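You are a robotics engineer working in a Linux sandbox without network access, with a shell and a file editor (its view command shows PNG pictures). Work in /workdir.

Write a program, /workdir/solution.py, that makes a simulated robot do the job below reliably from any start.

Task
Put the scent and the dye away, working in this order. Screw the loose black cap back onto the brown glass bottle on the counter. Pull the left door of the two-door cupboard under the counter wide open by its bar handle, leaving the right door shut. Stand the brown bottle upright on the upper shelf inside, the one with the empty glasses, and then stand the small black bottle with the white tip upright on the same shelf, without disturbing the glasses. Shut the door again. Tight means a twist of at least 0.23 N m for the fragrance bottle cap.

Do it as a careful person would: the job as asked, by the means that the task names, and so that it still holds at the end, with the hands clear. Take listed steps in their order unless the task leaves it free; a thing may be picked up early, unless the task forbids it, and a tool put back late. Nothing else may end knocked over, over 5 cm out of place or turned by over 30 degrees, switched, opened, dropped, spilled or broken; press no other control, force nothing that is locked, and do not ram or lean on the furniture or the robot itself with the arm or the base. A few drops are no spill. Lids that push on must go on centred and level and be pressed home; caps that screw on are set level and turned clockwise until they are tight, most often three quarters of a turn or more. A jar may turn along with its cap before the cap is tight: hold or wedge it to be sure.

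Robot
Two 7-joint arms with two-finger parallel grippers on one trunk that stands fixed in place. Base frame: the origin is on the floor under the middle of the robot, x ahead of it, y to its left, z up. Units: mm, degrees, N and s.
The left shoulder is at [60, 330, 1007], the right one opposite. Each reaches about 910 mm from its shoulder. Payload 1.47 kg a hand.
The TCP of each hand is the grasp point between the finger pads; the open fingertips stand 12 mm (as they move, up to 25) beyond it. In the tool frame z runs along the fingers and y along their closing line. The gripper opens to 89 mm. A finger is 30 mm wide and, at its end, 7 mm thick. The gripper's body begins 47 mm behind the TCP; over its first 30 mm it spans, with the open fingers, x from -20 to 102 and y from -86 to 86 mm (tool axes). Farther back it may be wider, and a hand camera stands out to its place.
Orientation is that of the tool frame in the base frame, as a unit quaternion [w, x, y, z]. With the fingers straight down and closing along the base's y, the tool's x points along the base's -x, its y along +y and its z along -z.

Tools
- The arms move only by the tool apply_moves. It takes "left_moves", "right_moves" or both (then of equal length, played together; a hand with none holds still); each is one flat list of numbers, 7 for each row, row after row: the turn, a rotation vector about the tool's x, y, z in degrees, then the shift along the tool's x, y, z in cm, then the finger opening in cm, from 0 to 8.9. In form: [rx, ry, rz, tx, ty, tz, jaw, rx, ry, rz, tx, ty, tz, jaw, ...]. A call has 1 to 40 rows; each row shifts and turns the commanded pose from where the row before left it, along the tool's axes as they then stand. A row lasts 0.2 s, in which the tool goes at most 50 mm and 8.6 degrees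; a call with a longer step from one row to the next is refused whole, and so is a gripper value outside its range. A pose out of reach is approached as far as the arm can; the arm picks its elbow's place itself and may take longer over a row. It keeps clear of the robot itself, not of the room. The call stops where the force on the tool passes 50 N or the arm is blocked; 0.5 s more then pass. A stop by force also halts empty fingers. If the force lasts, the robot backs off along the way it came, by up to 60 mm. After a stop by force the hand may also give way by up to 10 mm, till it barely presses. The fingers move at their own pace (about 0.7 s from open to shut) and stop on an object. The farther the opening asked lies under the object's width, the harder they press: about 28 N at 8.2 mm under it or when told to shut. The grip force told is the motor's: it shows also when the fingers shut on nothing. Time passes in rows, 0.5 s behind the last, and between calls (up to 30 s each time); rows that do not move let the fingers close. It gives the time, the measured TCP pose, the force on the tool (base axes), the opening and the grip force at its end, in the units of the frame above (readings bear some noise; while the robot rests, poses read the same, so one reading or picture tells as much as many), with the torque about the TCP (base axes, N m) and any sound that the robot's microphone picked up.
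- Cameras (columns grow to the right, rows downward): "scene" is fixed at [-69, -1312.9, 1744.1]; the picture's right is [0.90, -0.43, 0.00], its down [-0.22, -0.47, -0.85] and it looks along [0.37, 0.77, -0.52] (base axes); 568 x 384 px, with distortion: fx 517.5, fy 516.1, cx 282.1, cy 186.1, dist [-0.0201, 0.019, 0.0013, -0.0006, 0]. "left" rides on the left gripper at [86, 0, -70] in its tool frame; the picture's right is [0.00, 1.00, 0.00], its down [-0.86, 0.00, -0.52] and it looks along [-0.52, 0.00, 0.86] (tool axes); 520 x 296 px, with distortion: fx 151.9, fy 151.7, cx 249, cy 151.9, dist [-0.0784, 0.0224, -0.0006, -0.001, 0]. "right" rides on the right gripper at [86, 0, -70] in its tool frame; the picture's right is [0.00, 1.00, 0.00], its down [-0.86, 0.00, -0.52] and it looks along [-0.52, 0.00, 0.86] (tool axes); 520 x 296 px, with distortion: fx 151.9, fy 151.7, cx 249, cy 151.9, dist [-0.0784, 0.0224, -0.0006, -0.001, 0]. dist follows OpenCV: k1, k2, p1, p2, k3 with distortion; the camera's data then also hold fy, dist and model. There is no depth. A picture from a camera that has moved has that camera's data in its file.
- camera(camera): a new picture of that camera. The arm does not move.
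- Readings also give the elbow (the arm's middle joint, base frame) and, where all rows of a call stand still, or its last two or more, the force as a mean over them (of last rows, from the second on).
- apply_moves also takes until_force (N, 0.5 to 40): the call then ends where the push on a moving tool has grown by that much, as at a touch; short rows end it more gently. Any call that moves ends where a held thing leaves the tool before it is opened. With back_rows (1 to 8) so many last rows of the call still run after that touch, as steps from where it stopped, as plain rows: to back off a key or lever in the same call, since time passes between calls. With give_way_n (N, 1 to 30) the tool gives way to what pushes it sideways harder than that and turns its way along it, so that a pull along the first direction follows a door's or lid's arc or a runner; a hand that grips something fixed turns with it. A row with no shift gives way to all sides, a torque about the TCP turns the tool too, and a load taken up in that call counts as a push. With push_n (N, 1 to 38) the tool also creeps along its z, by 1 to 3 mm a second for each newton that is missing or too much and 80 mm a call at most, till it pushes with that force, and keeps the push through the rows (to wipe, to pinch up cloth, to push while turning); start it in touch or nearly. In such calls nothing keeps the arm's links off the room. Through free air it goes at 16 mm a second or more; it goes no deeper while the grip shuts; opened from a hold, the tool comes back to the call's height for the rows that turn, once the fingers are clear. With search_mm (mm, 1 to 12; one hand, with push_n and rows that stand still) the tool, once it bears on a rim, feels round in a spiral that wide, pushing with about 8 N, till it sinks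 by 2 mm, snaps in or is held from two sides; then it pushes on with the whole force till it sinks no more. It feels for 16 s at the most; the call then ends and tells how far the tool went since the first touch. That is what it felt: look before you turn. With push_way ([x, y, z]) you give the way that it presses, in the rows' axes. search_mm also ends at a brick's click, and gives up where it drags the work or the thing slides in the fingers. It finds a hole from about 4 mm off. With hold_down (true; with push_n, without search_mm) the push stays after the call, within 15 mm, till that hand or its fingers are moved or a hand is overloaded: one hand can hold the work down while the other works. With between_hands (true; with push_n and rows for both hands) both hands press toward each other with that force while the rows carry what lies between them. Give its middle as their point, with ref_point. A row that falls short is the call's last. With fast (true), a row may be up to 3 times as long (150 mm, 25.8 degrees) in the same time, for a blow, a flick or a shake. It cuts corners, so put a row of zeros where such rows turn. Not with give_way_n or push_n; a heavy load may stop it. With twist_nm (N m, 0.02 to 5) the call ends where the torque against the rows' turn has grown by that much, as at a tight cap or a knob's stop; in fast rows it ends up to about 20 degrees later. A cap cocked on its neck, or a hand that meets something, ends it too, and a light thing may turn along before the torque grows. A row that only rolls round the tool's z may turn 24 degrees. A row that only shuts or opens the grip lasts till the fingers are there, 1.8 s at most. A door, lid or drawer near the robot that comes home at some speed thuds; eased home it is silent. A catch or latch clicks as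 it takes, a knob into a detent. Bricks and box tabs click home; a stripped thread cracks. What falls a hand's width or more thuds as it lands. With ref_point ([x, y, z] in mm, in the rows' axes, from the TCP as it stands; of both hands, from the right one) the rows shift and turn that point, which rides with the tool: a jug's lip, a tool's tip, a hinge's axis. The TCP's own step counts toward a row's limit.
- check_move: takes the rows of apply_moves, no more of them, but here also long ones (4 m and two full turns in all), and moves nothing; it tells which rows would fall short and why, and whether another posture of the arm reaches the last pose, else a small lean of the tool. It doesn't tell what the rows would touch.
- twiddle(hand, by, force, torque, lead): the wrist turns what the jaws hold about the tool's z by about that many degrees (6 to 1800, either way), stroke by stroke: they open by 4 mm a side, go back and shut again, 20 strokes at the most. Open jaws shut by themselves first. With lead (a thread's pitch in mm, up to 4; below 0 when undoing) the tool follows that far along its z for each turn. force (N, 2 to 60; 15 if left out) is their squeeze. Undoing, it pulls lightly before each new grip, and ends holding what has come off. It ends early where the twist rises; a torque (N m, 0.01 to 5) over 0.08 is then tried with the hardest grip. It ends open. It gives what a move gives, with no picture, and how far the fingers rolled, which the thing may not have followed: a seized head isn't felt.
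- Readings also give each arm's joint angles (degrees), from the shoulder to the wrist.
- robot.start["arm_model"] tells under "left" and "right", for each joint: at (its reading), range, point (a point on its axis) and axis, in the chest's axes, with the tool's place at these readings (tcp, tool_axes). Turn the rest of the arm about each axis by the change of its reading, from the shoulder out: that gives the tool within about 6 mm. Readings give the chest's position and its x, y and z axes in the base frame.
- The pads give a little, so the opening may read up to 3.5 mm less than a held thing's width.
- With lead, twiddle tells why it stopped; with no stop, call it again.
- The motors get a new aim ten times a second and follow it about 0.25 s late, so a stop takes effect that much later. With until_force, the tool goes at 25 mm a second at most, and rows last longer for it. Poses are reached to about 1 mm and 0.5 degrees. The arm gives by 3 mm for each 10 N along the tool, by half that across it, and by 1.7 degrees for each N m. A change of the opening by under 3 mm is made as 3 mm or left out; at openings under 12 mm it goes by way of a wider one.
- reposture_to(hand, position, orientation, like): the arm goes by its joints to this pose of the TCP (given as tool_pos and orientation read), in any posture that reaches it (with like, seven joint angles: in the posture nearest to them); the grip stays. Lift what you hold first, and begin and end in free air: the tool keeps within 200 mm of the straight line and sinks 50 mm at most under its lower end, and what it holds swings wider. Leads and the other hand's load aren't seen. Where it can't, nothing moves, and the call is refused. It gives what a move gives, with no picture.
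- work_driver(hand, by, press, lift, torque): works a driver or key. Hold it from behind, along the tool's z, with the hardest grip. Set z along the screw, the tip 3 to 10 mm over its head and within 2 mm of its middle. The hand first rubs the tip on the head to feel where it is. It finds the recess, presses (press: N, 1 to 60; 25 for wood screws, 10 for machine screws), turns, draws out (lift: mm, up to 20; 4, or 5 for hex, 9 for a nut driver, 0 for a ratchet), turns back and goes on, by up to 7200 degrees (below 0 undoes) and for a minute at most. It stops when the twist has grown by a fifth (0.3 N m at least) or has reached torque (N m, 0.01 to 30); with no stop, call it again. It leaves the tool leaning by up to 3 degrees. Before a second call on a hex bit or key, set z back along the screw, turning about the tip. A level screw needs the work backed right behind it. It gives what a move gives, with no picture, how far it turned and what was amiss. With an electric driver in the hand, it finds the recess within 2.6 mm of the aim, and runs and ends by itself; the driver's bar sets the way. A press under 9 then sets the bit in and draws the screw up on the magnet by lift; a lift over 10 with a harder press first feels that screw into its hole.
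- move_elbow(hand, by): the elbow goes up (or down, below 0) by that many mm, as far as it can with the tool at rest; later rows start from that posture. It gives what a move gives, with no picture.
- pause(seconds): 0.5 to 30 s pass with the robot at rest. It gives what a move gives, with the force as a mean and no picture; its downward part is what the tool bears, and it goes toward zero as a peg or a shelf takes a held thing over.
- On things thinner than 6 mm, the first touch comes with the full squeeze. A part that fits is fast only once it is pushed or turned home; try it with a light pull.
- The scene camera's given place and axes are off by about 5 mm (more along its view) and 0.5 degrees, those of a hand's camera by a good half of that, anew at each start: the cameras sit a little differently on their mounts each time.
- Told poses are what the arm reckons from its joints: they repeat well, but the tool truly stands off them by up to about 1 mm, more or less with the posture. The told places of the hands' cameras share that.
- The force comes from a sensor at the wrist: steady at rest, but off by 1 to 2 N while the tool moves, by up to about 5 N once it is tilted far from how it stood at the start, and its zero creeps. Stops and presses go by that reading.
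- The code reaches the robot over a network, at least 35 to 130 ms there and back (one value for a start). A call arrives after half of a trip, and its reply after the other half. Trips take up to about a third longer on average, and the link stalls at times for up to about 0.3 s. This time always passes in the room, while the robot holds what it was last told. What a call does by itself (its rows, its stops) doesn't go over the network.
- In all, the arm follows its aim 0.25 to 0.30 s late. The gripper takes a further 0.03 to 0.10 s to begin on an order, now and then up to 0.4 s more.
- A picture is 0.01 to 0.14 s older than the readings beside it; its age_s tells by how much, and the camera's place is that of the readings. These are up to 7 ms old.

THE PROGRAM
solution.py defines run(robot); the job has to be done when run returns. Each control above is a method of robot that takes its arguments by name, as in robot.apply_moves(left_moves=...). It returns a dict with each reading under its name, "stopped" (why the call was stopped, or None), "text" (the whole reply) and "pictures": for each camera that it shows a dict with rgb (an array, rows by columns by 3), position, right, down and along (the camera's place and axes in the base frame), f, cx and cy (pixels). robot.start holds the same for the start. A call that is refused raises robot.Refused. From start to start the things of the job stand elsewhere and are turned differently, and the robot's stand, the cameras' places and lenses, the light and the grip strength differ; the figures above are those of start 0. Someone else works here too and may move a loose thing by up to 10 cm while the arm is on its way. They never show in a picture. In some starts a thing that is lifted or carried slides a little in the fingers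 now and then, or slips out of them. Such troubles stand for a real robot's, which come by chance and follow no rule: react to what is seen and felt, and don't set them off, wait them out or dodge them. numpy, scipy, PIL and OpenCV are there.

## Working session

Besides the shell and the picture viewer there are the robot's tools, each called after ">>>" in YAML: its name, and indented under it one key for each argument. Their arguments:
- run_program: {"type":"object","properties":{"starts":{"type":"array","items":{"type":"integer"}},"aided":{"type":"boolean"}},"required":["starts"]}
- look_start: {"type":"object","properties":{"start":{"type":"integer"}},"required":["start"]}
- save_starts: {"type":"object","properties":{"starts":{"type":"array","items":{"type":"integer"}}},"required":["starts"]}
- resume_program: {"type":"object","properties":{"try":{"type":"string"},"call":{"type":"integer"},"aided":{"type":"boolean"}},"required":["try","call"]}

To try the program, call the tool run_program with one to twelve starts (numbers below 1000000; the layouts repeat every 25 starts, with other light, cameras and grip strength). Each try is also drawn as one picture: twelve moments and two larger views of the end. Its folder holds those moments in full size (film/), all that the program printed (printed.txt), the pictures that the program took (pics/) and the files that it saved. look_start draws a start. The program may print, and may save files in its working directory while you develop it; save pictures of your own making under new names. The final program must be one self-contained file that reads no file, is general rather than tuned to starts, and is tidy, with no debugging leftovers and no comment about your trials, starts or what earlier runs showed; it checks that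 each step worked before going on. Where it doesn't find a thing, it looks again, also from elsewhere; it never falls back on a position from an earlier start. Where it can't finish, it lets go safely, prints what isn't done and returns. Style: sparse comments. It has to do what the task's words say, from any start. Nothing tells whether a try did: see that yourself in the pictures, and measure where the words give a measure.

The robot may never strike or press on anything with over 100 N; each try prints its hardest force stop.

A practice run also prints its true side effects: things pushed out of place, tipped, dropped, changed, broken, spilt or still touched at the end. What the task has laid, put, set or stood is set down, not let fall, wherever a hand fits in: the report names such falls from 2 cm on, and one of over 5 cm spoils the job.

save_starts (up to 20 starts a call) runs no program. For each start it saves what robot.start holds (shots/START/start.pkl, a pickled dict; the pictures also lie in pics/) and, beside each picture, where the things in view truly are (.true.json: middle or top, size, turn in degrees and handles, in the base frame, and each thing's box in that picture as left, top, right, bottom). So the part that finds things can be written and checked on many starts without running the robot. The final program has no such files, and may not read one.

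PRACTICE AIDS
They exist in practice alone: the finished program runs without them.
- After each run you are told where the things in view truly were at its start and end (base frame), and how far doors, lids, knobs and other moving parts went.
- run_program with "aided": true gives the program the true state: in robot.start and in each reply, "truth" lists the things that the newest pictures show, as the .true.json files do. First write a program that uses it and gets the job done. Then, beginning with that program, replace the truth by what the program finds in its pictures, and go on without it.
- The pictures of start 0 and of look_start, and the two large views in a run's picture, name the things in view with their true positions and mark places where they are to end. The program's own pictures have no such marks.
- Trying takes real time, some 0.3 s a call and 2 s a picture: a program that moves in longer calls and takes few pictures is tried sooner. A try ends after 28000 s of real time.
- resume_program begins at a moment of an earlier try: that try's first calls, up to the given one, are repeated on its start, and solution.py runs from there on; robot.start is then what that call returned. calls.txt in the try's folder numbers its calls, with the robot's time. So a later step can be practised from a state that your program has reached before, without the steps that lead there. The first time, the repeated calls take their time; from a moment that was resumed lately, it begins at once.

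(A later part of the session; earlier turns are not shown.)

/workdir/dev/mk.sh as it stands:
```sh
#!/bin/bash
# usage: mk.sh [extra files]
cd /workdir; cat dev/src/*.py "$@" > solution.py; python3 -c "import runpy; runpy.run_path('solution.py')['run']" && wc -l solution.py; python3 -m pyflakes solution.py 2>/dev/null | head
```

```bash
cd /workdir; sed -n 30,135p runs/058_start407/log.txt | cut -c1-200
```

```text
  > left to park the left hand n335 cost 0.5 lead True tag  q [  50.  -39.  -26.   96.  -19.  119. -120.] dev 0.3
   #24 t49.6 apply_ r6  p[468.9, -103.6, 1135.4] F[0.1, 0.3, 0.3] T[-0.05, 0.02, -0.01] w76.0/0 
   #25 t51.6 apply_ r6  p[574.8, -64.3, 1074.0] F[0.2, -0.1, 0.1] T[0.01, 0.03, 0.01] w76.0/0 
  > right to the bottle n221 cost 1.3 lead True tag 90 q [  52.   25.  -35.   70.   14.   89. -101.] dev 2.8
   fit open bottle [-1.3  2.5 -0.8] 0.53
   look 26 bottle {'dye': [610.9, 131.5], 'cap': [605.7, -217.3], 'bottle': [575.9, -66.0]}
   #27 t55.1 apply_ r5  p[577.3, -65.7, 976.5] F[0.0, 0.4, 0.6] T[-0.07, -0.02, 0.01] w76.0/0 
   #28 t56.7 apply_ r1  p[576.8, -65.9, 976.2] F[0.0, -0.1, 0.2] T[0.03, 0.0, 0.0] w44.4/25 
   #29 t57.7 apply_ r1  p[576.8, -65.9, 976.2] F[0.1, 0.1, 0.2] T[-0.02, 0.02, 0.0] w76.0/0 
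   #30 t59.4 apply_ r5  p[576.8, -65.9, 975.6] F[-0.4, -0.3, 0.2] T[0.04, -0.08, -0.01] w76.0/0 
   #31 t61.1 apply_ r1  p[577.1, -66.2, 976.1] F[-0.5, -0.3, 0.2] T[0.05, -0.08, 0.0] w46.8/26 
   #32 t62.1 apply_ r1  p[577.1, -66.2, 976.1] F[-0.2, -0.2, 0.0] T[0.03, -0.03, 0.01] w76.3/0 
   #33 t63.6 apply_ r4  p[576.4, -65.6, 1084.7] F[0.0, 0.3, 0.2] T[-0.03, 0.02, 0.0] w76.3/0 
   #34 t67.1 apply_ r4  p[606.4, -217.6, 1074.7] F[-0.2, 0.0, -0.1] T[0.02, -0.04, -0.01] w48.4/0 
  > right to the cap n235 cost 0.9 lead True tag 90 q [ 52.  24. -54.  78.  19.  88. -15.] dev 0.3
   look 35 cap {'dye': [610.9, 131.5], 'cap': [613.5, -222.0], 'bottle': [577.0, -66.3]}
   #36 t70.2 apply_ r7  p[613.8, -222.5, 938.8] F[-0.1, 0.2, 0.4] T[-0.02, -0.01, 0.01] w48.4/0 
   #37 t71.2 apply_ r1  p[613.1, -222.1, 938.3] F[0.0, -0.1, 0.3] T[0.02, -0.01, -0.01] w27.1/26 
   #38 t72.2 apply_ r1  p[613.1, -222.1, 938.3] F[0.1, -0.2, 0.4] T[0.02, 0.02, -0.01] w47.5/0 
   #39 t74.5 apply_ r5  p[613.2, -222.2, 938.6] F[0.0, 0.0, 0.7] T[0.0, 0.0, 0.01] w47.5/0 
   #40 t76.8 apply_ r1  p[613.1, -221.9, 938.7] F[-0.4, 0.2, 0.6] T[-0.03, -0.07, -0.01] w27.6/26 
   #41 t77.9 apply_ r3  p[612.8, -222.9, 962.7] F[-0.1, 0.2, 0.1] T[-0.03, -0.03, 0.0] w27.6/26 
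   #42 t79.3 apply_ r4  p[613.5, -221.6, 1068.3] F[-0.2, 0.0, 0.3] T[-0.01, -0.04, -0.01] w27.6/26 
   #43 t85.3 apply_ r4  p[578.0, -65.8, 1069.1] F[0.1, -0.1, 0.4] T[0.01, 0.02, -0.01] w27.6/26 
  > right to the neck n116 cost 0.4 lead True tag 248.0 q [ 69.  37. -68.  70.  34.  94.  83.] dev 1.6
   fit open bottle [ 1.7 -5.1 -0.9] 0.41
   look 44 bottle {'dye': [610.9, 131.5], 'bottle': [575.4, -69.4]}
   #45 t88.5 apply_ r2  p[577.2, -66.0, 1051.7] F[0.2, 0.0, 0.8] T[0.01, 0.0, 0.0] w27.6/26 
   #46 t89.5 pause r {'seconds': 0.5} p[577.1, -66.0, 1051.7] F[0.3, -0.2, 0.7] T[0.04, 0.03, 0.0] w27.6/26 
   #47 t91.8 apply_ r17 {'until_force': 3.0} p[577.2, -65.6, 1038.5] F[-0.4, -0.1, 0.9] T[0.02, -0.04, 0.01] w27.6/26 stopped in row 9 (right hand): the force on the tool changed by as muc
   #48 t93.4 apply_ r5  p[577.4, -65.7, 1038.4] F[-1.0, 0.1, 5.3] T[0.02, 0.0, 0.0] w27.6/26 
   #49 t95.3 apply_ r7  p[577.2, -65.6, 1041.5] F[-0.1, 0.5, 0.3] T[-0.08, -0.02, 0.0] w27.6/26 
   #50 t96.7 apply_ r13 {'until_force': 3.0} p[577.4, -66.1, 1038.5] F[-0.1, -0.2, 0.5] T[0.04, -0.01, 0.01] w27.6/26 stopped in row 4 (right hand): the force on the tool changed by as muc
   #51 t98.3 apply_ r5  p[577.7, -66.2, 1038.4] F[-0.9, 0.0, 5.2] T[0.04, 0.0, 0.0] w27.6/26 
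   #52 t100.3 apply_ r7  p[578.6, -66.8, 1041.2] F[0.1, 0.0, 0.2] T[0.0, 0.01, -0.01] w27.6/26 
   #53 t101.5 apply_ r13 {'until_force': 3.0} p[578.8, -66.2, 1038.6] F[0.2, 0.1, 1.1] T[-0.02, 0.05, 0.0] w27.6/26 stopped in row 3 (right hand): the force on the tool changed by as muc
   #54 t103.1 apply_ r5  p[578.9, -66.3, 1038.5] F[-0.5, 0.1, 5.4] T[-0.01, 0.04, 0.0] w27.6/26 
   #55 t105.1 apply_ r7  p[578.2, -67.5, 1041.7] F[-0.2, 0.3, 0.1] T[-0.04, -0.04, -0.01] w27.6/26 
   #56 t106.3 apply_ r13 {'until_force': 3.0} p[577.4, -67.0, 1038.5] F[0.4, 0.3, 0.6] T[-0.05, 0.08, 0.0] w27.6/26 stopped in row 3 (right hand): the force on the tool changed by as muc
   #57 t107.9 apply_ r5  p[578.2, -67.3, 1038.4] F[0.2, 0.0, 4.4] T[0.01, 0.09, 0.0] w27.6/26 
   #58 t109.9 apply_ r7  p[577.9, -67.8, 1041.8] F[0.0, 0.4, 0.5] T[-0.07, -0.01, -0.01] w27.6/26 
   #59 t111.1 apply_ r13 {'until_force': 3.0} p[577.2, -66.9, 1038.6] F[0.0, -0.2, 0.6] T[0.01, -0.01, 0.0] w27.6/26 stopped in row 3 (right hand): the force on the tool changed by as muc
   #60 t112.7 apply_ r5  p[577.3, -67.2, 1038.5] F[-0.3, 1.0, 5.1] T[0.01, 0.01, -0.01] w27.6/26 
   #61 t114.7 apply_ r7  p[578.1, -68.1, 1041.2] F[-0.1, 0.5, 0.6] T[-0.08, -0.02, -0.01] w27.6/26 
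   #62 t116.0 apply_ r13 {'until_force': 3.0} p[578.3, -68.2, 1038.6] F[-0.3, 0.0, 1.1] T[-0.01, -0.03, 0.0] w27.6/26 stopped in row 4 (right hand): the force on the tool changed by as muc
   #63 t117.6 apply_ r5  p[578.6, -68.2, 1038.5] F[-0.8, -0.3, 5.3] T[0.06, 0.0, -0.01] w27.6/26 
   #64 t119.6 apply_ r7  p[578.4, -68.1, 1041.3] F[-0.2, 0.3, 0.1] T[-0.06, -0.04, 0.0] w27.6/26 
   #65 t120.8 apply_ r13 {'until_force': 3.0} p[578.1, -67.2, 1038.4] F[-0.2, 0.2, 0.9] T[-0.03, -0.01, 0.0] w27.6/26 stopped in row 3 (right hand): the force on the tool changed by as muc
   #66 t122.4 apply_ r5  p[578.4, -67.2, 1038.4] F[-0.8, -0.1, 5.2] T[0.04, 0.01, 0.0] w27.6/26 
   #67 t124.4 apply_ r7  p[579.0, -68.0, 1041.6] F[0.2, 0.4, 0.6] T[-0.06, 0.02, 0.0] w27.6/26 
   #68 t125.7 apply_ r13 {'until_force': 3.0} p[579.5, -67.9, 1038.4] F[-0.1, 0.8, 0.4] T[-0.1, -0.02, 0.0] w27.6/26 stopped in row 4 (right hand): the force on the tool changed by as muc
   #69 t127.3 apply_ r5  p[579.8, -68.0, 1038.3] F[-0.3, 0.6, 4.8] T[-0.06, 0.1, 0.0] w27.6/26 
   #70 t129.3 apply_ r7  p[578.4, -67.6, 1041.5] F[0.3, 0.1, 0.1] T[-0.03, 0.04, -0.01] w27.6/26 
   #71 t130.6 apply_ r13 {'until_force': 3.0} p[578.4, -67.5, 1038.5] F[0.1, 0.4, 1.2] T[-0.05, 0.03, 0.0] w27.6/26 stopped in row 4 (right hand): the force on the tool changed by as muc
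   #72 t132.2 apply_ r5  p[578.6, -67.6, 1038.4] F[-0.4, 0.5, 5.2] T[-0.04, 0.07, 0.0] w27.6/26 
   #73 t134.2 apply_ r7  p[578.6, -67.5, 1041.5] F[0.3, 0.2, 0.4] T[-0.04, 0.03, 0.0] w27.6/26 
   #74 t135.5 apply_ r13 {'until_force': 3.0} p[578.9, -67.5, 1038.5] F[-0.1, 0.3, 1.0] T[-0.04, -0.02, -0.01] w27.6/26 stopped in row 3 (right hand): the force on the tool changed by as muc
   #75 t137.0 apply_ r5  p[578.8, -67.5, 1038.4] F[0.3, -0.2, 5.3] T[0.03, 0.0, -0.01] w27.6/26 
   #76 t139.0 apply_ r7  p[578.8, -67.6, 1041.2] F[0.0, 0.4, 0.3] T[-0.06, -0.01, -0.01] w27.6/26 
   #77 t140.4 apply_ r13 {'until_force': 3.0} p[579.2, -67.6, 1038.5] F[0.1, 0.5, 0.8] T[-0.07, 0.01, 0.0] w27.6/26 stopped in row 4 (right hand): the force on the tool changed by as muc
   #78 t141.9 apply_ r5  p[579.5, -67.6, 1038.4] F[-0.7, 0.1, 5.2] T[0.01, 0.05, 0.01] w27.6/26 
   #79 t143.9 apply_ r7  p[578.5, -68.4, 1040.9] F[-0.1, 0.0, 0.3] T[0.01, -0.03, 0.0] w27.6/26 
   #80 t145.1 apply_ r12 {'until_force': 3.0} p[579.0, -68.3, 1038.3] F[0.1, -0.2, 0.8] T[0.01, 0.0, 0.01] w27.6/26 stopped in row 3 (right hand): the force on the tool changed by as muc
   #81 t146.7 apply_ r5  p[579.2, -68.3, 1038.2] F[-0.5, -0.2, 5.2] T[0.05, 0.05, 0.01] w27.6/26 
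   #82 t148.7 apply_ r7  p[577.8, -68.1, 1041.5] F[0.4, 0.0, 0.0] T[0.01, 0.05, 0.0] w27.6/26 
   #83 t149.9 apply_ r13 {'until_force': 3.0} p[578.2, -68.2, 1038.4] F[0.1, 0.0, 0.6] T[-0.01, 0.02, 0.0] w27.6/26 stopped in row 4 (right hand): the force on the tool changed by as muc
   #84 t151.5 apply_ r5  p[578.5, -68.2, 1038.3] F[-0.1, 0.0, 5.2] T[0.02, 0.11, 0.0] w27.6/26 
   #85 t153.5 apply_ r7  p[578.2, -68.0, 1041.2] F[0.1, 0.1, 0.6] T[-0.02, -0.01, 0.0] w27.6/26 
   #86 t154.7 apply_ r13 {'until_force': 3.0} p[577.7, -67.8, 1038.6] F[0.2, -0.1, 0.9] T[-0.01, 0.03, 0.01] w27.6/26 stopped in row 3 (right hand): the force on the tool changed by as muc
   #87 t156.3 apply_ r5  p[577.8, -67.7, 1038.5] F[-0.6, 0.1, 5.1] T[0.02, 0.0, 0.01] w27.6/26 
   #88 t158.3 apply_ r7  p[578.3, -68.3, 1041.1] F[0.0, 0.1, 0.1] T[-0.02, -0.01, 0.0] w27.6/26 
   #89 t159.5 apply_ r13 {'until_force': 3.0} p[578.2, -68.6, 1038.4] F[-0.3, -0.1, 0.3] T[0.0, -0.04, 0.0] w27.6/26 stopped in row 4 (right hand): the force on the tool changed by as muc
   #90 t161.1 apply_ r5  p[578.5, -68.6, 1038.3] F[-0.7, 0.1, 4.7] T[0.03, 0.0, 0.0] w27.6/26 
   #91 t163.1 apply_ r7  p[578.5, -68.5, 1041.2] F[0.2, 0.2, 0.1] T[-0.03, 0.01, -0.01] w27.6/26 
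   #92 t164.3 apply_ r13 {'until_force': 3.0} p[578.8, -68.9, 1038.2] F[-0.5, 0.4, 0.6] T[-0.06, -0.08, 0.01] w27.6/26 stopped in row 3 (right hand): the force on the tool changed by as muc
   #93 t165.9 apply_ r5  p[579.0, -68.8, 1038.1] F[-0.8, 0.3, 5.2] T[-0.01, -0.02, 0.01] w27.6/26 
   #94 t167.9 apply_ r7  p[579.1, -68.0, 1041.4] F[0.1, 0.0, -0.1] T[0.01, 0.0, 0.01] w27.6/26 
   #95 t168.7 apply_ r1  p[576.9, -66.9, 1052.6] F[0.3, 0.3, 0.0] T[-0.04, 0.03, 0.0] w27.6/26 
   #96 t169.7 pause r {'seconds': 0.5} p[576.9, -67.0, 1052.5] F[0.1, 0.2, 0.3] T[-0.04, 0.0, 0.01] w27.6/26 
   #97 t172.1 apply_ r18 {'until_force': 3.0} p[577.4, -66.6, 1038.2] F[-0.1, 0.0, 1.1] T[-0.03, -0.01, -0.01] w27.6/26 stopped in row 9 (right hand): the force on the tool changed by as muc
   #98 t173.2 apply_ r2  p[576.9, -65.8, 1068.5] F[0.0, 0.2, 0.6] T[-0.03, -0.02, 0.0] w27.6/26 
Trouble: the cap did not sink onto the neck.
   #99 t176.2 apply_ r5  p[604.2, -223.5, 962.4] F[0.2, 0.2, 0.2] T[-0.01, 0.03, 0.0] w27.6/26 
  > right to set the cap down n344 cost 5.8 lead True tag [ 604. -224.  910.] q [ 67.  36. -73.  95.  36.  75.  93.] dev 0.7
   #100 t178.6 apply_ r11 {'until_force': 4.0} p[605.3, -223.8, 938.8] F[0.1, 0.2, 0.1] T[-0.03, -0.02, 0.0] w27.6/26 stopped in row 8 (right hand): the force on the tool changed by as muc
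   #101 t179.6 apply_ r1  p[605.3, -223.8, 938.8] F[0.0, 0.1, 0.2] T[-0.02, -0.03, 0.0] w47.5/0 
   #102 t180.9 apply_ r3  p[604.0, -224.0, 1008.7] F[0.0, -0.2, -0.1] T[0.03, -0.01, -0.01] w47.5/0 
   #103 t182.1 apply_ r3  p[604.1, -222.2, 1075.2] F[-0.1, 0.1, -0.3] T[-0.01, -0.04, 0.0] w47.5/0 
   survey (array([525.1, 186.7,   0. ]), -0.2) {'dye': [614.0, 136.8], 'bottle': [568.0, -38.5], 'cap': [602.2, -226.5]}
   #107 t186.9 apply_ r4  p[598.5, -206.7, 1080.6] F[0.3, 0.2, 0.4] T[-0.03, 0.02, -0.02] w47.5/0 
   #108 t188.3 apply_ r4  p[592.5, -193.9, 1086.4] F[0.2, -0.5, -0.1] T[0.04, 0.0, 0.0] w47.5/0 
  > right to the cap n270 cost 0.3 lead True tag  q [ 79.  40. -79.  80.   8.  85.  80.] dev 1.0
   fit cap [-0.4  0.   0.7] 0.9
   fit cap [ 0.7  0.4 76. ] 0.37
   fit cap [-4.6  7.4  0.9] 0.18
   fit cap [  6.    5.6 191.9] 0.25
   fit cap [-4.5  7.9 -0.7] 0.33
   fit cap [   0.2    6.  -154.6] 0.26
   fit cap [8.1 9.  1. ] 0.3
   fit cap [   4.1    6.  -167.9] 0.48
   fit cap [1.9 9.  0.9] 0.32
   fit cap [-2.4  6.  12. ] 0.29
   fit cap [3.7 9.  0.7] 0.11
   fit cap [   5.9   -6.  -162.2] 0.21
   fit cap [3.4 7.  0.7] 0.19
   fit cap [6.  6.  5.1] 0.22
```

```bash
cd /workdir; sed -n 136,235p runs/058_start407/log.txt | grep -v "fit cap" | cut -c1-170
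```

```text
   #110 t194.8 apply_ r7  p[595.3, -261.1, 1087.2] F[0.5, 0.3, 0.0] T[-0.05, 0.06, -0.01] w47.5/0 
  > right to the cap n265 cost 0.3 lead True tag  q [ 61.  34. -76.  76.  25.  95.  95.] dev 0.8
   #112 t203.3 apply_ r6  p[567.4, -38.1, 1074.8] F[0.3, 0.6, 0.3] T[-0.08, 0.03, 0.0] w75.6/0 
  > right to the bottle n226 cost 1.1 lead True tag -90 q [ 68.  36. -63.  67.  32.  94.  88.] dev 1.4
   fit open bottle [ 0.7 -1.7 -0.5] 0.58
   fit dye [11.  -4.9 -0.3] 0.23
   look 113 bottle {'dye': [614.0, 136.8], 'bottle': [576.2, -68.8], 'cap': [603.8, -227.8]}
   #114 t209.6 apply_ r9  p[570.6, -48.8, 1074.6] F[-0.7, 0.0, 0.1] T[0.0, -0.12, 0.0] w75.6/0 
   #115 t212.3 apply_ r10  p[574.3, -60.7, 1075.4] F[0.2, 0.2, 0.4] T[-0.02, 0.02, 0.0] w75.6/0 
   #116 t214.3 apply_ r7  p[576.2, -68.5, 1075.1] F[0.0, 0.3, 0.5] T[-0.04, -0.02, 0.0] w75.6/0 
  > right to the bottle n232 cost 1.2 lead True tag 90 q [ 58.  27. -45.  70.  19.  90. -29.] dev 2.3
   fit open bottle [ 2.3  2.3 -0.9] 0.52
   look 117 bottle {'dye': [614.0, 136.8], 'bottle': [580.5, -65.7], 'cap': [603.8, -227.8]}
   #118 t218.2 apply_ r5  p[580.7, -65.3, 975.6] F[0.0, 0.2, 0.6] T[-0.03, 0.0, 0.0] w76.0/0 
   #119 t219.9 apply_ r1  p[580.5, -65.8, 975.4] F[-0.1, 0.0, -0.2] T[-0.01, -0.03, 0.01] w44.9/26 
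   #120 t221.1 apply_ r1  p[580.5, -65.8, 975.4] F[0.0, 0.1, -0.2] T[-0.02, -0.01, 0.01] w75.6/0 
   #121 t222.6 apply_ r5  p[580.3, -65.1, 975.0] F[0.6, 0.2, 0.0] T[-0.03, 0.07, 0.01] w75.6/0 
   #122 t224.3 apply_ r1  p[580.3, -65.3, 975.5] F[0.4, 0.0, 0.0] T[-0.02, 0.04, 0.0] w46.8/26 
   #123 t225.3 apply_ r1  p[580.3, -65.3, 975.5] F[0.2, 0.0, 0.0] T[-0.01, 0.0, 0.01] w76.3/0 
   #124 t226.7 apply_ r4  p[581.2, -65.7, 1084.6] F[0.2, 0.4, 0.4] T[-0.04, 0.0, -0.01] w76.3/0 
   #125 t230.5 apply_ r4  p[603.3, -227.2, 1074.6] F[-0.2, 0.5, 0.2] T[-0.06, -0.03, 0.0] w48.4/0 
  > right to the cap n241 cost 0.9 lead True tag -90 q [ 57.  27. -64.  79.  24.  89.  41.] dev 0.5
   look 126 cap {'dye': [614.0, 136.8], 'bottle': [580.6, -65.7], 'cap': [606.3, -228.8]}
   #127 t234.2 apply_ r7  p[607.2, -230.5, 938.7] F[0.2, -0.1, 0.4] T[0.01, 0.01, 0.0] w48.4/0 
   #128 t235.4 apply_ r1  p[607.1, -230.2, 938.8] F[0.1, 0.0, 0.6] T[0.0, 0.0, 0.01] w27.1/26 
   #129 t236.6 apply_ r1  p[607.1, -230.2, 938.9] F[0.1, 0.0, 0.4] T[-0.01, 0.0, 0.02] w47.5/0 
   #130 t238.1 apply_ r5  p[606.6, -229.0, 938.5] F[0.0, 0.3, 0.1] T[-0.05, -0.01, 0.01] w47.5/0 
   #131 t239.1 apply_ r1  p[606.6, -229.3, 938.4] F[0.0, 0.2, 0.2] T[-0.03, -0.02, -0.01] w27.6/26 
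   #132 t240.4 apply_ r3  p[606.8, -229.8, 962.9] F[0.4, 0.1, 0.3] T[0.0, 0.05, 0.0] w27.6/26 
   #133 t241.8 apply_ r4  p[606.7, -229.8, 1067.9] F[0.3, 0.2, -0.2] T[-0.03, 0.01, 0.01] w27.6/26 
   #134 t247.6 apply_ r4  p[581.0, -66.2, 1069.7] F[0.5, -0.4, 0.7] T[0.05, 0.04, 0.0] w27.6/26 
  > right to the neck n125 cost 0.4 lead True tag 124.0 q [ 55.  27. -40.  70.  17.  89. -28.] dev 2.6
   fit open bottle [ 4.1  4.  -1. ] 0.45
   look 135 bottle {'dye': [614.0, 136.8], 'bottle': [583.5, -64.9]}
   #136 t250.7 apply_ r2  p[581.0, -64.7, 1051.9] F[0.0, 0.0, 0.8] T[-0.01, -0.03, 0.0] w27.6/26 
   #137 t251.8 pause r {'seconds': 0.5} p[581.1, -64.9, 1052.2] F[-0.1, 0.0, 0.4] T[0.0, -0.05, 0.01] w27.6/26 
   #138 t255.2 apply_ r18 {'until_force': 3.0} p[580.4, -64.8, 1028.2] F[-0.2, 0.1, 0.5] T[-0.06, -0.06, 0.0] w27.6/26 stopped in row 14 (right hand): the force on the to
   #139 t256.7 apply_ r5  p[580.4, -64.6, 1028.2] F[-0.9, -0.1, 4.9] T[-0.09, 0.02, 0.0] w27.6/26 
   #140 t258.7 apply_ r7  p[580.9, -65.9, 1030.8] F[-0.1, -0.2, -0.9] T[0.03, -0.03, -0.01] w27.6/26 
   #141 t260.1 apply_ r8 {'until_force': 3.0} p[581.1, -66.3, 1028.0] F[0.0, 0.0, 1.0] T[-0.01, -0.01, 0.0] w27.6/26 stopped in row 4 (right hand): the force on the tool 
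   #142 t261.1 apply_ r1  p[581.1, -66.3, 1028.0] F[-0.1, -0.2, 0.3] T[0.03, -0.03, 0.0] w47.5/0 
   #143 t261.9 apply_ r1  p[581.1, -66.3, 1028.0] F[-0.2, 0.3, 0.4] T[-0.04, -0.04, -0.01] w47.5/0 
   #144 t263.8 apply_ r6  p[581.3, -66.5, 1027.9] F[-0.3, 0.4, 0.1] T[-0.07, -0.06, -0.01] w47.5/0 
   #145 t265.3 apply_ r1  p[581.3, -66.2, 1029.2] F[0.3, 0.3, 0.2] T[-0.03, 0.03, 0.0] w28.1/26 
   #146 t270.5 apply_ r23 {'push_n': 9.0} p[582.3, -65.9, 1027.7] F[1.7, 1.0, 8.1] T[-0.06, -0.02, 0.02] w27.6/26 
   #147 t271.9 apply_ r1  p[582.3, -66.0, 1027.7] F[-0.3, -0.1, 0.4] T[0.01, -0.05, 0.0] w48.0/0 
   #148 t272.8 apply_ r2  p[581.1, -65.8, 1078.3] F[-0.4, -0.3, 0.2] T[0.04, -0.06, 0.0] w48.0/0 
   #149 t277.3 apply_ r8  p[581.9, -65.4, 1076.8] F[0.2, 0.2, 0.0] T[-0.04, 0.01, -0.01] w37.9/0 
   #150 t279.9 apply_ r10  p[581.1, -66.6, 1076.5] F[-0.1, 0.5, 0.3] T[-0.08, -0.04, 0.0] w37.9/0 
   #151 t281.7 apply_ r6  p[582.9, -65.4, 1075.0] F[0.0, 0.2, -0.1] T[-0.02, -0.01, 0.0] w37.9/0 
  > right to the cap n24 cost 2.1 lead True tag  q [ 54.  28. -40.  68.  17.  90.  49.] dev 0.8
   fit bottle [ 1.5 -0.7 -1. ] 0.46
   look 152 bottle {'dye': [614.0, 136.8], 'bottle': [583.8, -69.8]}
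   #153 t284.0 apply_ r3  p[581.9, -66.4, 1024.6] F[0.1, 0.3, 0.4] T[-0.06, -0.01, 0.0] w37.9/0 
   #154 t286.7 apply_ l7  p[380.6, 272.5, 1199.0] F[-1.5, -1.9, 1.0] T[0.32, -0.2, 0.07] w76.0/0 
   #155 t289.3 apply_ l10  p[465.0, 157.5, 1140.6] F[-3.0, -2.3, 0.9] T[0.34, -0.22, 0.36] w76.0/0 
   #156 t291.1 apply_ l6  p[520.0, 83.3, 1105.5] F[-3.6, -1.6, 0.8] T[0.2, -0.09, 0.49] w76.0/0 
  > left to hold the bottle n24 cost 2.4 lead True tag [-67.  18.  32.] q [  72.  -26.  -50.  134.   75.   31. -109.] dev 1.3
   #157 t294.4 apply_ l13  p[582.7, -65.7, 942.7] F[-3.5, -1.6, 1.0] T[0.23, -0.08, 0.45] w76.0/0 
   #158 t296.1 apply_ l1  p[582.4, -66.4, 942.7] F[-3.9, -1.6, 1.1] T[0.23, -0.08, 0.49] w45.6/27 
   #159 t297.2 pause l {'seconds': 0.5} p[582.4, -66.4, 942.7] F[-3.9, -1.8, 1.2] T[0.25, -0.07, 0.5] w45.6/26 
   #160 t298.4 apply_ r1  p[581.9, -66.7, 1024.6] F[0.2, -0.3, 0.0] T[0.02, 0.03, 0.0] w28.1/26 
   #161 t301.6 apply_ r10 {'twist_nm': 0.18} p[581.5, -66.6, 1024.5] F[0.0, 0.1, 0.6] T[-0.04, -0.04, 0.07] w28.1/26 stopped in row 10 (right hand): the torque grew by th
   #162 t303.0 apply_ r4  p[581.4, -66.6, 1024.5] F[0.0, -0.3, 0.0] T[0.02, -0.02, 0.21] w28.1/26 
   #163 t304.4 apply_ r4  p[581.5, -66.5, 1024.1] F[0.3, 0.0, 0.2] T[-0.01, 0.01, 0.25] w28.1/26 
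   #164 t305.7 apply_ r4  p[581.5, -66.5, 1024.0] F[0.4, -0.6, 0.1] T[0.05, 0.03, 0.31] w28.1/26 
   #165 t307.1 apply_ r4  p[581.5, -66.5, 1024.0] F[0.2, -0.7, 0.8] T[0.08, 0.01, 0.35] w28.1/26 
   #166 t308.3 apply_ l1  p[581.9, -66.5, 942.7] F[-3.6, -1.6, 0.8] T[0.21, -0.09, 0.48] w76.0/0 
   #167 t310.7 apply_ l9  p[519.4, 82.9, 1104.2] F[-4.0, -1.9, 0.8] T[0.22, -0.12, 0.54] w76.0/0 
   #168 t311.6 apply_ r1  p[581.4, -66.6, 1024.0] F[-0.1, -0.2, 0.5] T[0.03, -0.02, 0.01] w37.9/0 
   #169 t312.8 apply_ r3  p[581.1, -66.4, 1084.9] F[0.3, 0.3, -0.4] T[-0.04, 0.02, 0.0] w37.9/0 
   #170 t319.4 apply_ l8  p[414.6, 227.0, 1175.7] F[-3.0, -1.9, 1.0] T[0.31, -0.28, 0.29] w76.0/0 
   #171 t321.6 apply_ l8  p[310.3, 369.6, 1246.6] F[-1.1, -0.6, 0.3] T[0.09, -0.12, 0.03] w76.0/0 
  > left to park the left hand n334 cost 0.5 lead True tag  q [  38.  -53.  -23.  109.  -12.  102. -114.] dev 0.9
   #172 t327.7 apply_ r7  p[607.5, -116.7, 1071.0] F[0.1, 0.2, 0.2] T[-0.02, 0.0, 0.01] w42.0/0 
   #173 t329.0 repost r  dev 1.2 p[617.8, -136.6, 1066.2] F[-0.1, -0.1, 0.2] T[0.03, -0.02, 0.0] w42.0/0 
   #174 t331.2 apply_ r8  p[634.8, -166.2, 1063.3] F[-0.1, 0.2, 0.7] T[-0.01, -0.01, -0.01] w42.0/0 
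   #175 t332.2 repost r  dev 0.2 p[640.6, -174.5, 1065.0] F[0.1, -0.3, 0.7] T[0.05, 0.03, 0.01] w42.0/0 
   #176 t334.6 apply_ r8  p[648.0, -178.7, 1075.9] F[0.1, -0.4, 0.7] T[0.06, 0.03, 0.01] w42.0/0 
   #177 t335.7 repost r  dev 0.2 p[649.6, -174.4, 1084.5] F[-0.4, -0.3, 0.3] T[0.05, -0.04, 0.04] w42.0/0 
   #178 t337.9 apply_ r8  p[638.9, -140.6, 1102.0] F[-0.4, 0.0, 0.4] T[0.02, -0.03, 0.01] w42.0/0 
   #179 t338.9 repost r  dev 11.1 p[631.5, -121.6, 1107.2] F[-0.4, 0.0, 0.7] T[0.02, 0.02, 0.02] w42.0/0 
   #180 t339.9 repost r  dev 12.2 p[628.7, -115.7, 1108.5] F[-0.4, 0.1, 0.7] T[0.01, 0.01, 0.0] w42.0/0 
   #181 t341.0 repost r  dev 13.1 p[625.3, -109.3, 1111.5] F[-0.2, 0.2, 0.6] T[0.0, 0.03, -0.02] w42.0/0 
   #182 t342.1 repost r  dev 14.3 p[621.9, -101.6, 1112.1] F[-0.3, -0.1, 1.1] T[0.03, 0.06, 0.02] w42.0/0 
   #183 t343.1 repost r  dev 15.2 p[617.4, -95.0, 1114.0] F[-0.4, 0.3, 0.7] T[-0.01, 0.02, -0.02] w42.0/0 
   #184 t344.2 repost r  dev 16.3 p[613.5, -88.0, 1115.2] F[-0.6, -0.1, 0.8] T[0.03, 0.0, 0.01] w42.0/0 
   #185 t345.4 repost r  dev 17.4 p[609.6, -80.5, 1116.6] F[-0.6, -0.1, 0.8] T[0.02, 0.01, 0.01] w42.0/0 
   #186 t346.5 repost r  dev 2.6 p[604.7, -73.7, 1117.9] F[0.0, -0.1, 0.8] T[0.03, 0.07, 0.02] w42.0/0 
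   #187 t348.1 apply_ r5  p[576.4, -35.9, 1117.0] F[-0.1, 0.0, 1.0] T[-0.01, 0.09, -0.01] w42.0/0 
   #188 t349.1 repost r  dev 0.4 p[550.6, -6.3, 1113.7] F[-0.7, -0.2, 0.9] T[0.01, 0.02, 0.0] w42.0/0 
   #189 t351.3 apply_ r8  p[483.6, 46.2, 1086.9] F[-0.3, 0.1, 1.1] T[-0.04, 0.1, -0.02] w42.0/0 
   #190 t352.4 repost r  dev 0.9 p[451.6, 61.2, 1061.9] F[-0.5, 0.1, 1.2] T[-0.06, 0.1, -0.03] w42.0/0 
   #191 t354.9 apply_ r9  p[406.2, 35.4, 981.1] F[-0.9, 0.6, 1.0] T[-0.09, 0.03, -0.1] w42.0/0 
   #192 t355.9 repost r  dev 2.3 p[408.7, -3.1, 957.5] F[-0.5, 0.0, 1.2] T[-0.02, 0.07, -0.01] w42.0/0 
   #193 t359.1 apply_ r13  p[411.6, -142.7, 912.2] F[-0.5, -0.1, 0.9] T[0.02, 0.05, 0.0] w42.0/0 
   #194 t360.3 repost r  dev 3.9 p[404.8, -156.0, 902.3] F[-0.3, 0.3, 1.5] T[-0.02, 0.13, -0.03] w42.0/0 
   #195 t361.1 apply_ r1  p[401.4, -162.5, 896.9] F[-0.2, 0.4, 1.4] T[-0.03, 0.11, -0.03] w42.0/0 
   #196 t361.9 repost r  dev 4.4 p[401.5, -162.8, 896.7] F[-0.4, -0.1, 1.0] T[0.01, 0.05, 0.02] w42.0/0 
```

```bash
cd /workdir; sleep 560; cat /tmp/mockA.txt /tmp/mockB.txt | cut -c1-220
```

```text
17 Done.  sim 314 calls 182 rep 32 pics 31 door 88/0 gap (9.2, 179, 1) lean 28 cpu 70 [0] to set the bottle down:4.5 fetch-bottle [68] to set the bottle down:5.8 [56] [32] to the bottle:9.1 to set the bottle down:6.1 [91
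7 Done.  sim 292 calls 164 rep 25 pics 26 door 71/0 gap (2.3, 53, 1) lean 0 cpu 63 [0] fetch-bottle [73] [30] [61] to the bottle:4.8 [27] to the dye:5.7 to set the dye down:4.3 [50] [51]
5 Done.  sim 322 calls 179 rep 18 pics 32 door 82/0 gap (-2.5, 172, 1) lean 4 cpu 127 [0] to set the bottle down:4.3 fetch-bottle fetch-cap [86] to the other hand:8.2 to set the bottle down:5.0 [48] [53] [50] [26] [58]
13 Done.  sim 240 calls 135 rep 11 pics 26 door 71/0 gap (2.3, 49, 1) lean 0 cpu 80 [0] fetch-bottle [67] [26] [58] to the bottle:4.7 to set the bottle down:4.5 [29] to the dye:5.1 to set the dye down:4.8 [42] [19]
0 Done.  sim 254 calls 140 rep 7 pics 31 door 88/0 gap (9.8, 56, 1) lean 0 cpu 89 [0] fetch-bottle [71] [40] [53] [27] [27] [36]
1 Done.  sim 234 calls 134 rep 6 pics 27 door 88/0 gap (5.4, 61, 1) lean 0 cpu 89 [0] fetch-bottle fetch-cap [83] [31] [50] [25] [23] [22]
2 Done.  sim 198 calls 110 rep 4 pics 19 door 88/0 gap (5.4, 40, 1) lean 0 cpu 83 [0] [49] [30] [48] [24] [25] [22]
11 Done.  sim 248 calls 141 rep 12 pics 26 door 88/0 gap (2.4, 53, 1) lean 0 cpu 67 [0] fetch-bottle [74] [28] [48] [26] to the dye:4.1 [51] [21]
12 Done.  sim 212 calls 118 rep 2 pics 20 door 88/0 gap (2.3, 50, 1) lean 0 cpu 60 [0] fetch-cap [66] [30] [43] [27] [24] [22]
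14 Done.  sim 258 calls 145 rep 10 pics 27 door 88/0 gap (5.4, 66, 1) lean 0 cpu 94 [0] fetch-bottle fetch-cap [94] [31] [50] [25] [37] [21]
15 Done.  sim 200 calls 115 rep 0 pics 25 door 88/0 gap (5.3, 51, 1) lean 0 cpu 78 [0] fetch-cap [66] [34] [31] [24] [24] [22]
16 Done.  sim 232 calls 132 rep 5 pics 27 door 88/0 gap (5.4, 62, 1) lean 0 cpu 83 [0] fetch-bottle fetch-cap [84] [31] [48] [24] [23] [22]
18 Done.  sim 237 calls 136 rep 7 pics 27 door 88/0 gap (5.4, 62, 1) lean 0 cpu 92 [0] fetch-bottle fetch-cap [83] [31] [51] [24] [25] [21]
19 Done.  sim 239 calls 136 rep 6 pics 27 door 88/0 gap (2.3, 63, 1) lean 0 cpu 84 [0] to set the bottle down:4.5 fetch-bottle to set the cap down:4.3 fetch-cap [86] [31] [52] [26] [23] [21]
```

```bash
cd /workdir; sleep 420; cat /tmp/mockA.txt /tmp/mockB.txt | cut -c1-160 | sort -n | awk '{print}' | cut -c1-110; pgrep -f mock.py
```

```text
0 Done.  sim 254 calls 140 rep 7 pics 31 door 88/0 gap (9.8, 56, 1) lean 0 cpu 89 [0] fetch-bottle [71] [40] [
1 Done.  sim 234 calls 134 rep 6 pics 27 door 88/0 gap (5.4, 61, 1) lean 0 cpu 89 [0] fetch-bottle fetch-cap [
2 Done.  sim 198 calls 110 rep 4 pics 19 door 88/0 gap (5.4, 40, 1) lean 0 cpu 83 [0] [49] [30] [48] [24] [25]
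3 Done.  sim 238 calls 136 rep 5 pics 27 door 88/0 gap (-1.9, 134, 1) lean 0 cpu 96 [0] fetch-bottle fetch-cap
4 Done.  sim 220 calls 123 rep 6 pics 26 door 88/0 gap (2.3, 51, 1) lean 0 cpu 83 [0] fetch-bottle [68] [29] [
5 Done.  sim 322 calls 179 rep 18 pics 32 door 82/0 gap (-2.5, 172, 1) lean 4 cpu 127 [0] to set the bottle do
6 Done.  sim 270 calls 152 rep 13 pics 27 door 88/0 gap (5.3, 71, 1) lean 0 cpu 88 [0] fetch-bottle fetch-cap 
7 Done.  sim 292 calls 164 rep 25 pics 26 door 71/0 gap (2.3, 53, 1) lean 0 cpu 63 [0] fetch-bottle [73] [30] 
8 Done.  sim 258 calls 143 rep 6 pics 27 door 88/0 gap (5.3, 65, 1) lean 0 cpu 92 [0] fetch-bottle fetch-cap [
11 Done.  sim 248 calls 141 rep 12 pics 26 door 88/0 gap (2.4, 53, 1) lean 0 cpu 67 [0] fetch-bottle [74] [28]
12 Done.  sim 212 calls 118 rep 2 pics 20 door 88/0 gap (2.3, 50, 1) lean 0 cpu 60 [0] fetch-cap [66] [30] [43
13 Done.  sim 240 calls 135 rep 11 pics 26 door 71/0 gap (2.3, 49, 1) lean 0 cpu 80 [0] fetch-bottle [67] [26]
14 Done.  sim 258 calls 145 rep 10 pics 27 door 88/0 gap (5.4, 66, 1) lean 0 cpu 94 [0] fetch-bottle fetch-cap
15 Done.  sim 200 calls 115 rep 0 pics 25 door 88/0 gap (5.3, 51, 1) lean 0 cpu 78 [0] fetch-cap [66] [34] [31
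16 Done.  sim 232 calls 132 rep 5 pics 27 door 88/0 gap (5.4, 62, 1) lean 0 cpu 83 [0] fetch-bottle fetch-cap 
17 Done.  sim 314 calls 182 rep 32 pics 31 door 88/0 gap (9.2, 179, 1) lean 28 cpu 70 [0] to set the bottle do
18 Done.  sim 237 calls 136 rep 7 pics 27 door 88/0 gap (5.4, 62, 1) lean 0 cpu 92 [0] fetch-bottle fetch-cap 
19 Done.  sim 239 calls 136 rep 6 pics 27 door 88/0 gap (2.3, 63, 1) lean 0 cpu 84 [0] to set the bottle down:
20 Done.  sim 253 calls 146 rep 13 pics 27 door 88/0 gap (10.4, 60, 1) lean 0 cpu 100 [0] fetch-bottle fetch-c
21 Done.  sim 255 calls 146 rep 4 pics 27 door 88/0 gap (2.3, 59, 1) lean 0 cpu 121 [0] fetch-bottle fetch-cap
22 Done.  sim 241 calls 138 rep 13 pics 26 door 88/0 gap (0.9, 51, 1) lean 0 cpu 83 [0] fetch-bottle [68] [27]
23 Done.  sim 212 calls 118 rep 2 pics 26 door 71/0 gap (2.3, 51, 1) lean 0 cpu 94 [0] fetch-bottle [70] [28] 
15662
15664
```

```bash
cd /workdir; sleep 100; cat /tmp/mockA.txt /tmp/mockB.txt | grep -E "^(9|10|24) " | cut -c1-110; pgrep -f mock.py; dev/mk.sh dev/dbg.py
```

```text
9 Done.  sim 209 calls 118 rep 3 pics 26 door 88/0 gap (5.4, 51, 1) lean 0 cpu 94 [0] fetch-bottle [68] [30] [
10 Done.  sim 230 calls 134 rep 11 pics 26 door 71/0 gap (2.3, 52, 1) lean 0 cpu 78 [0] fetch-bottle [68] [30]
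24 Done.  sim 250 calls 147 rep 14 pics 27 door 88/0 gap (3.5, 61, 1) lean 0 cpu 103 [0] fetch-bottle fetch-ca
2209 solution.py
```

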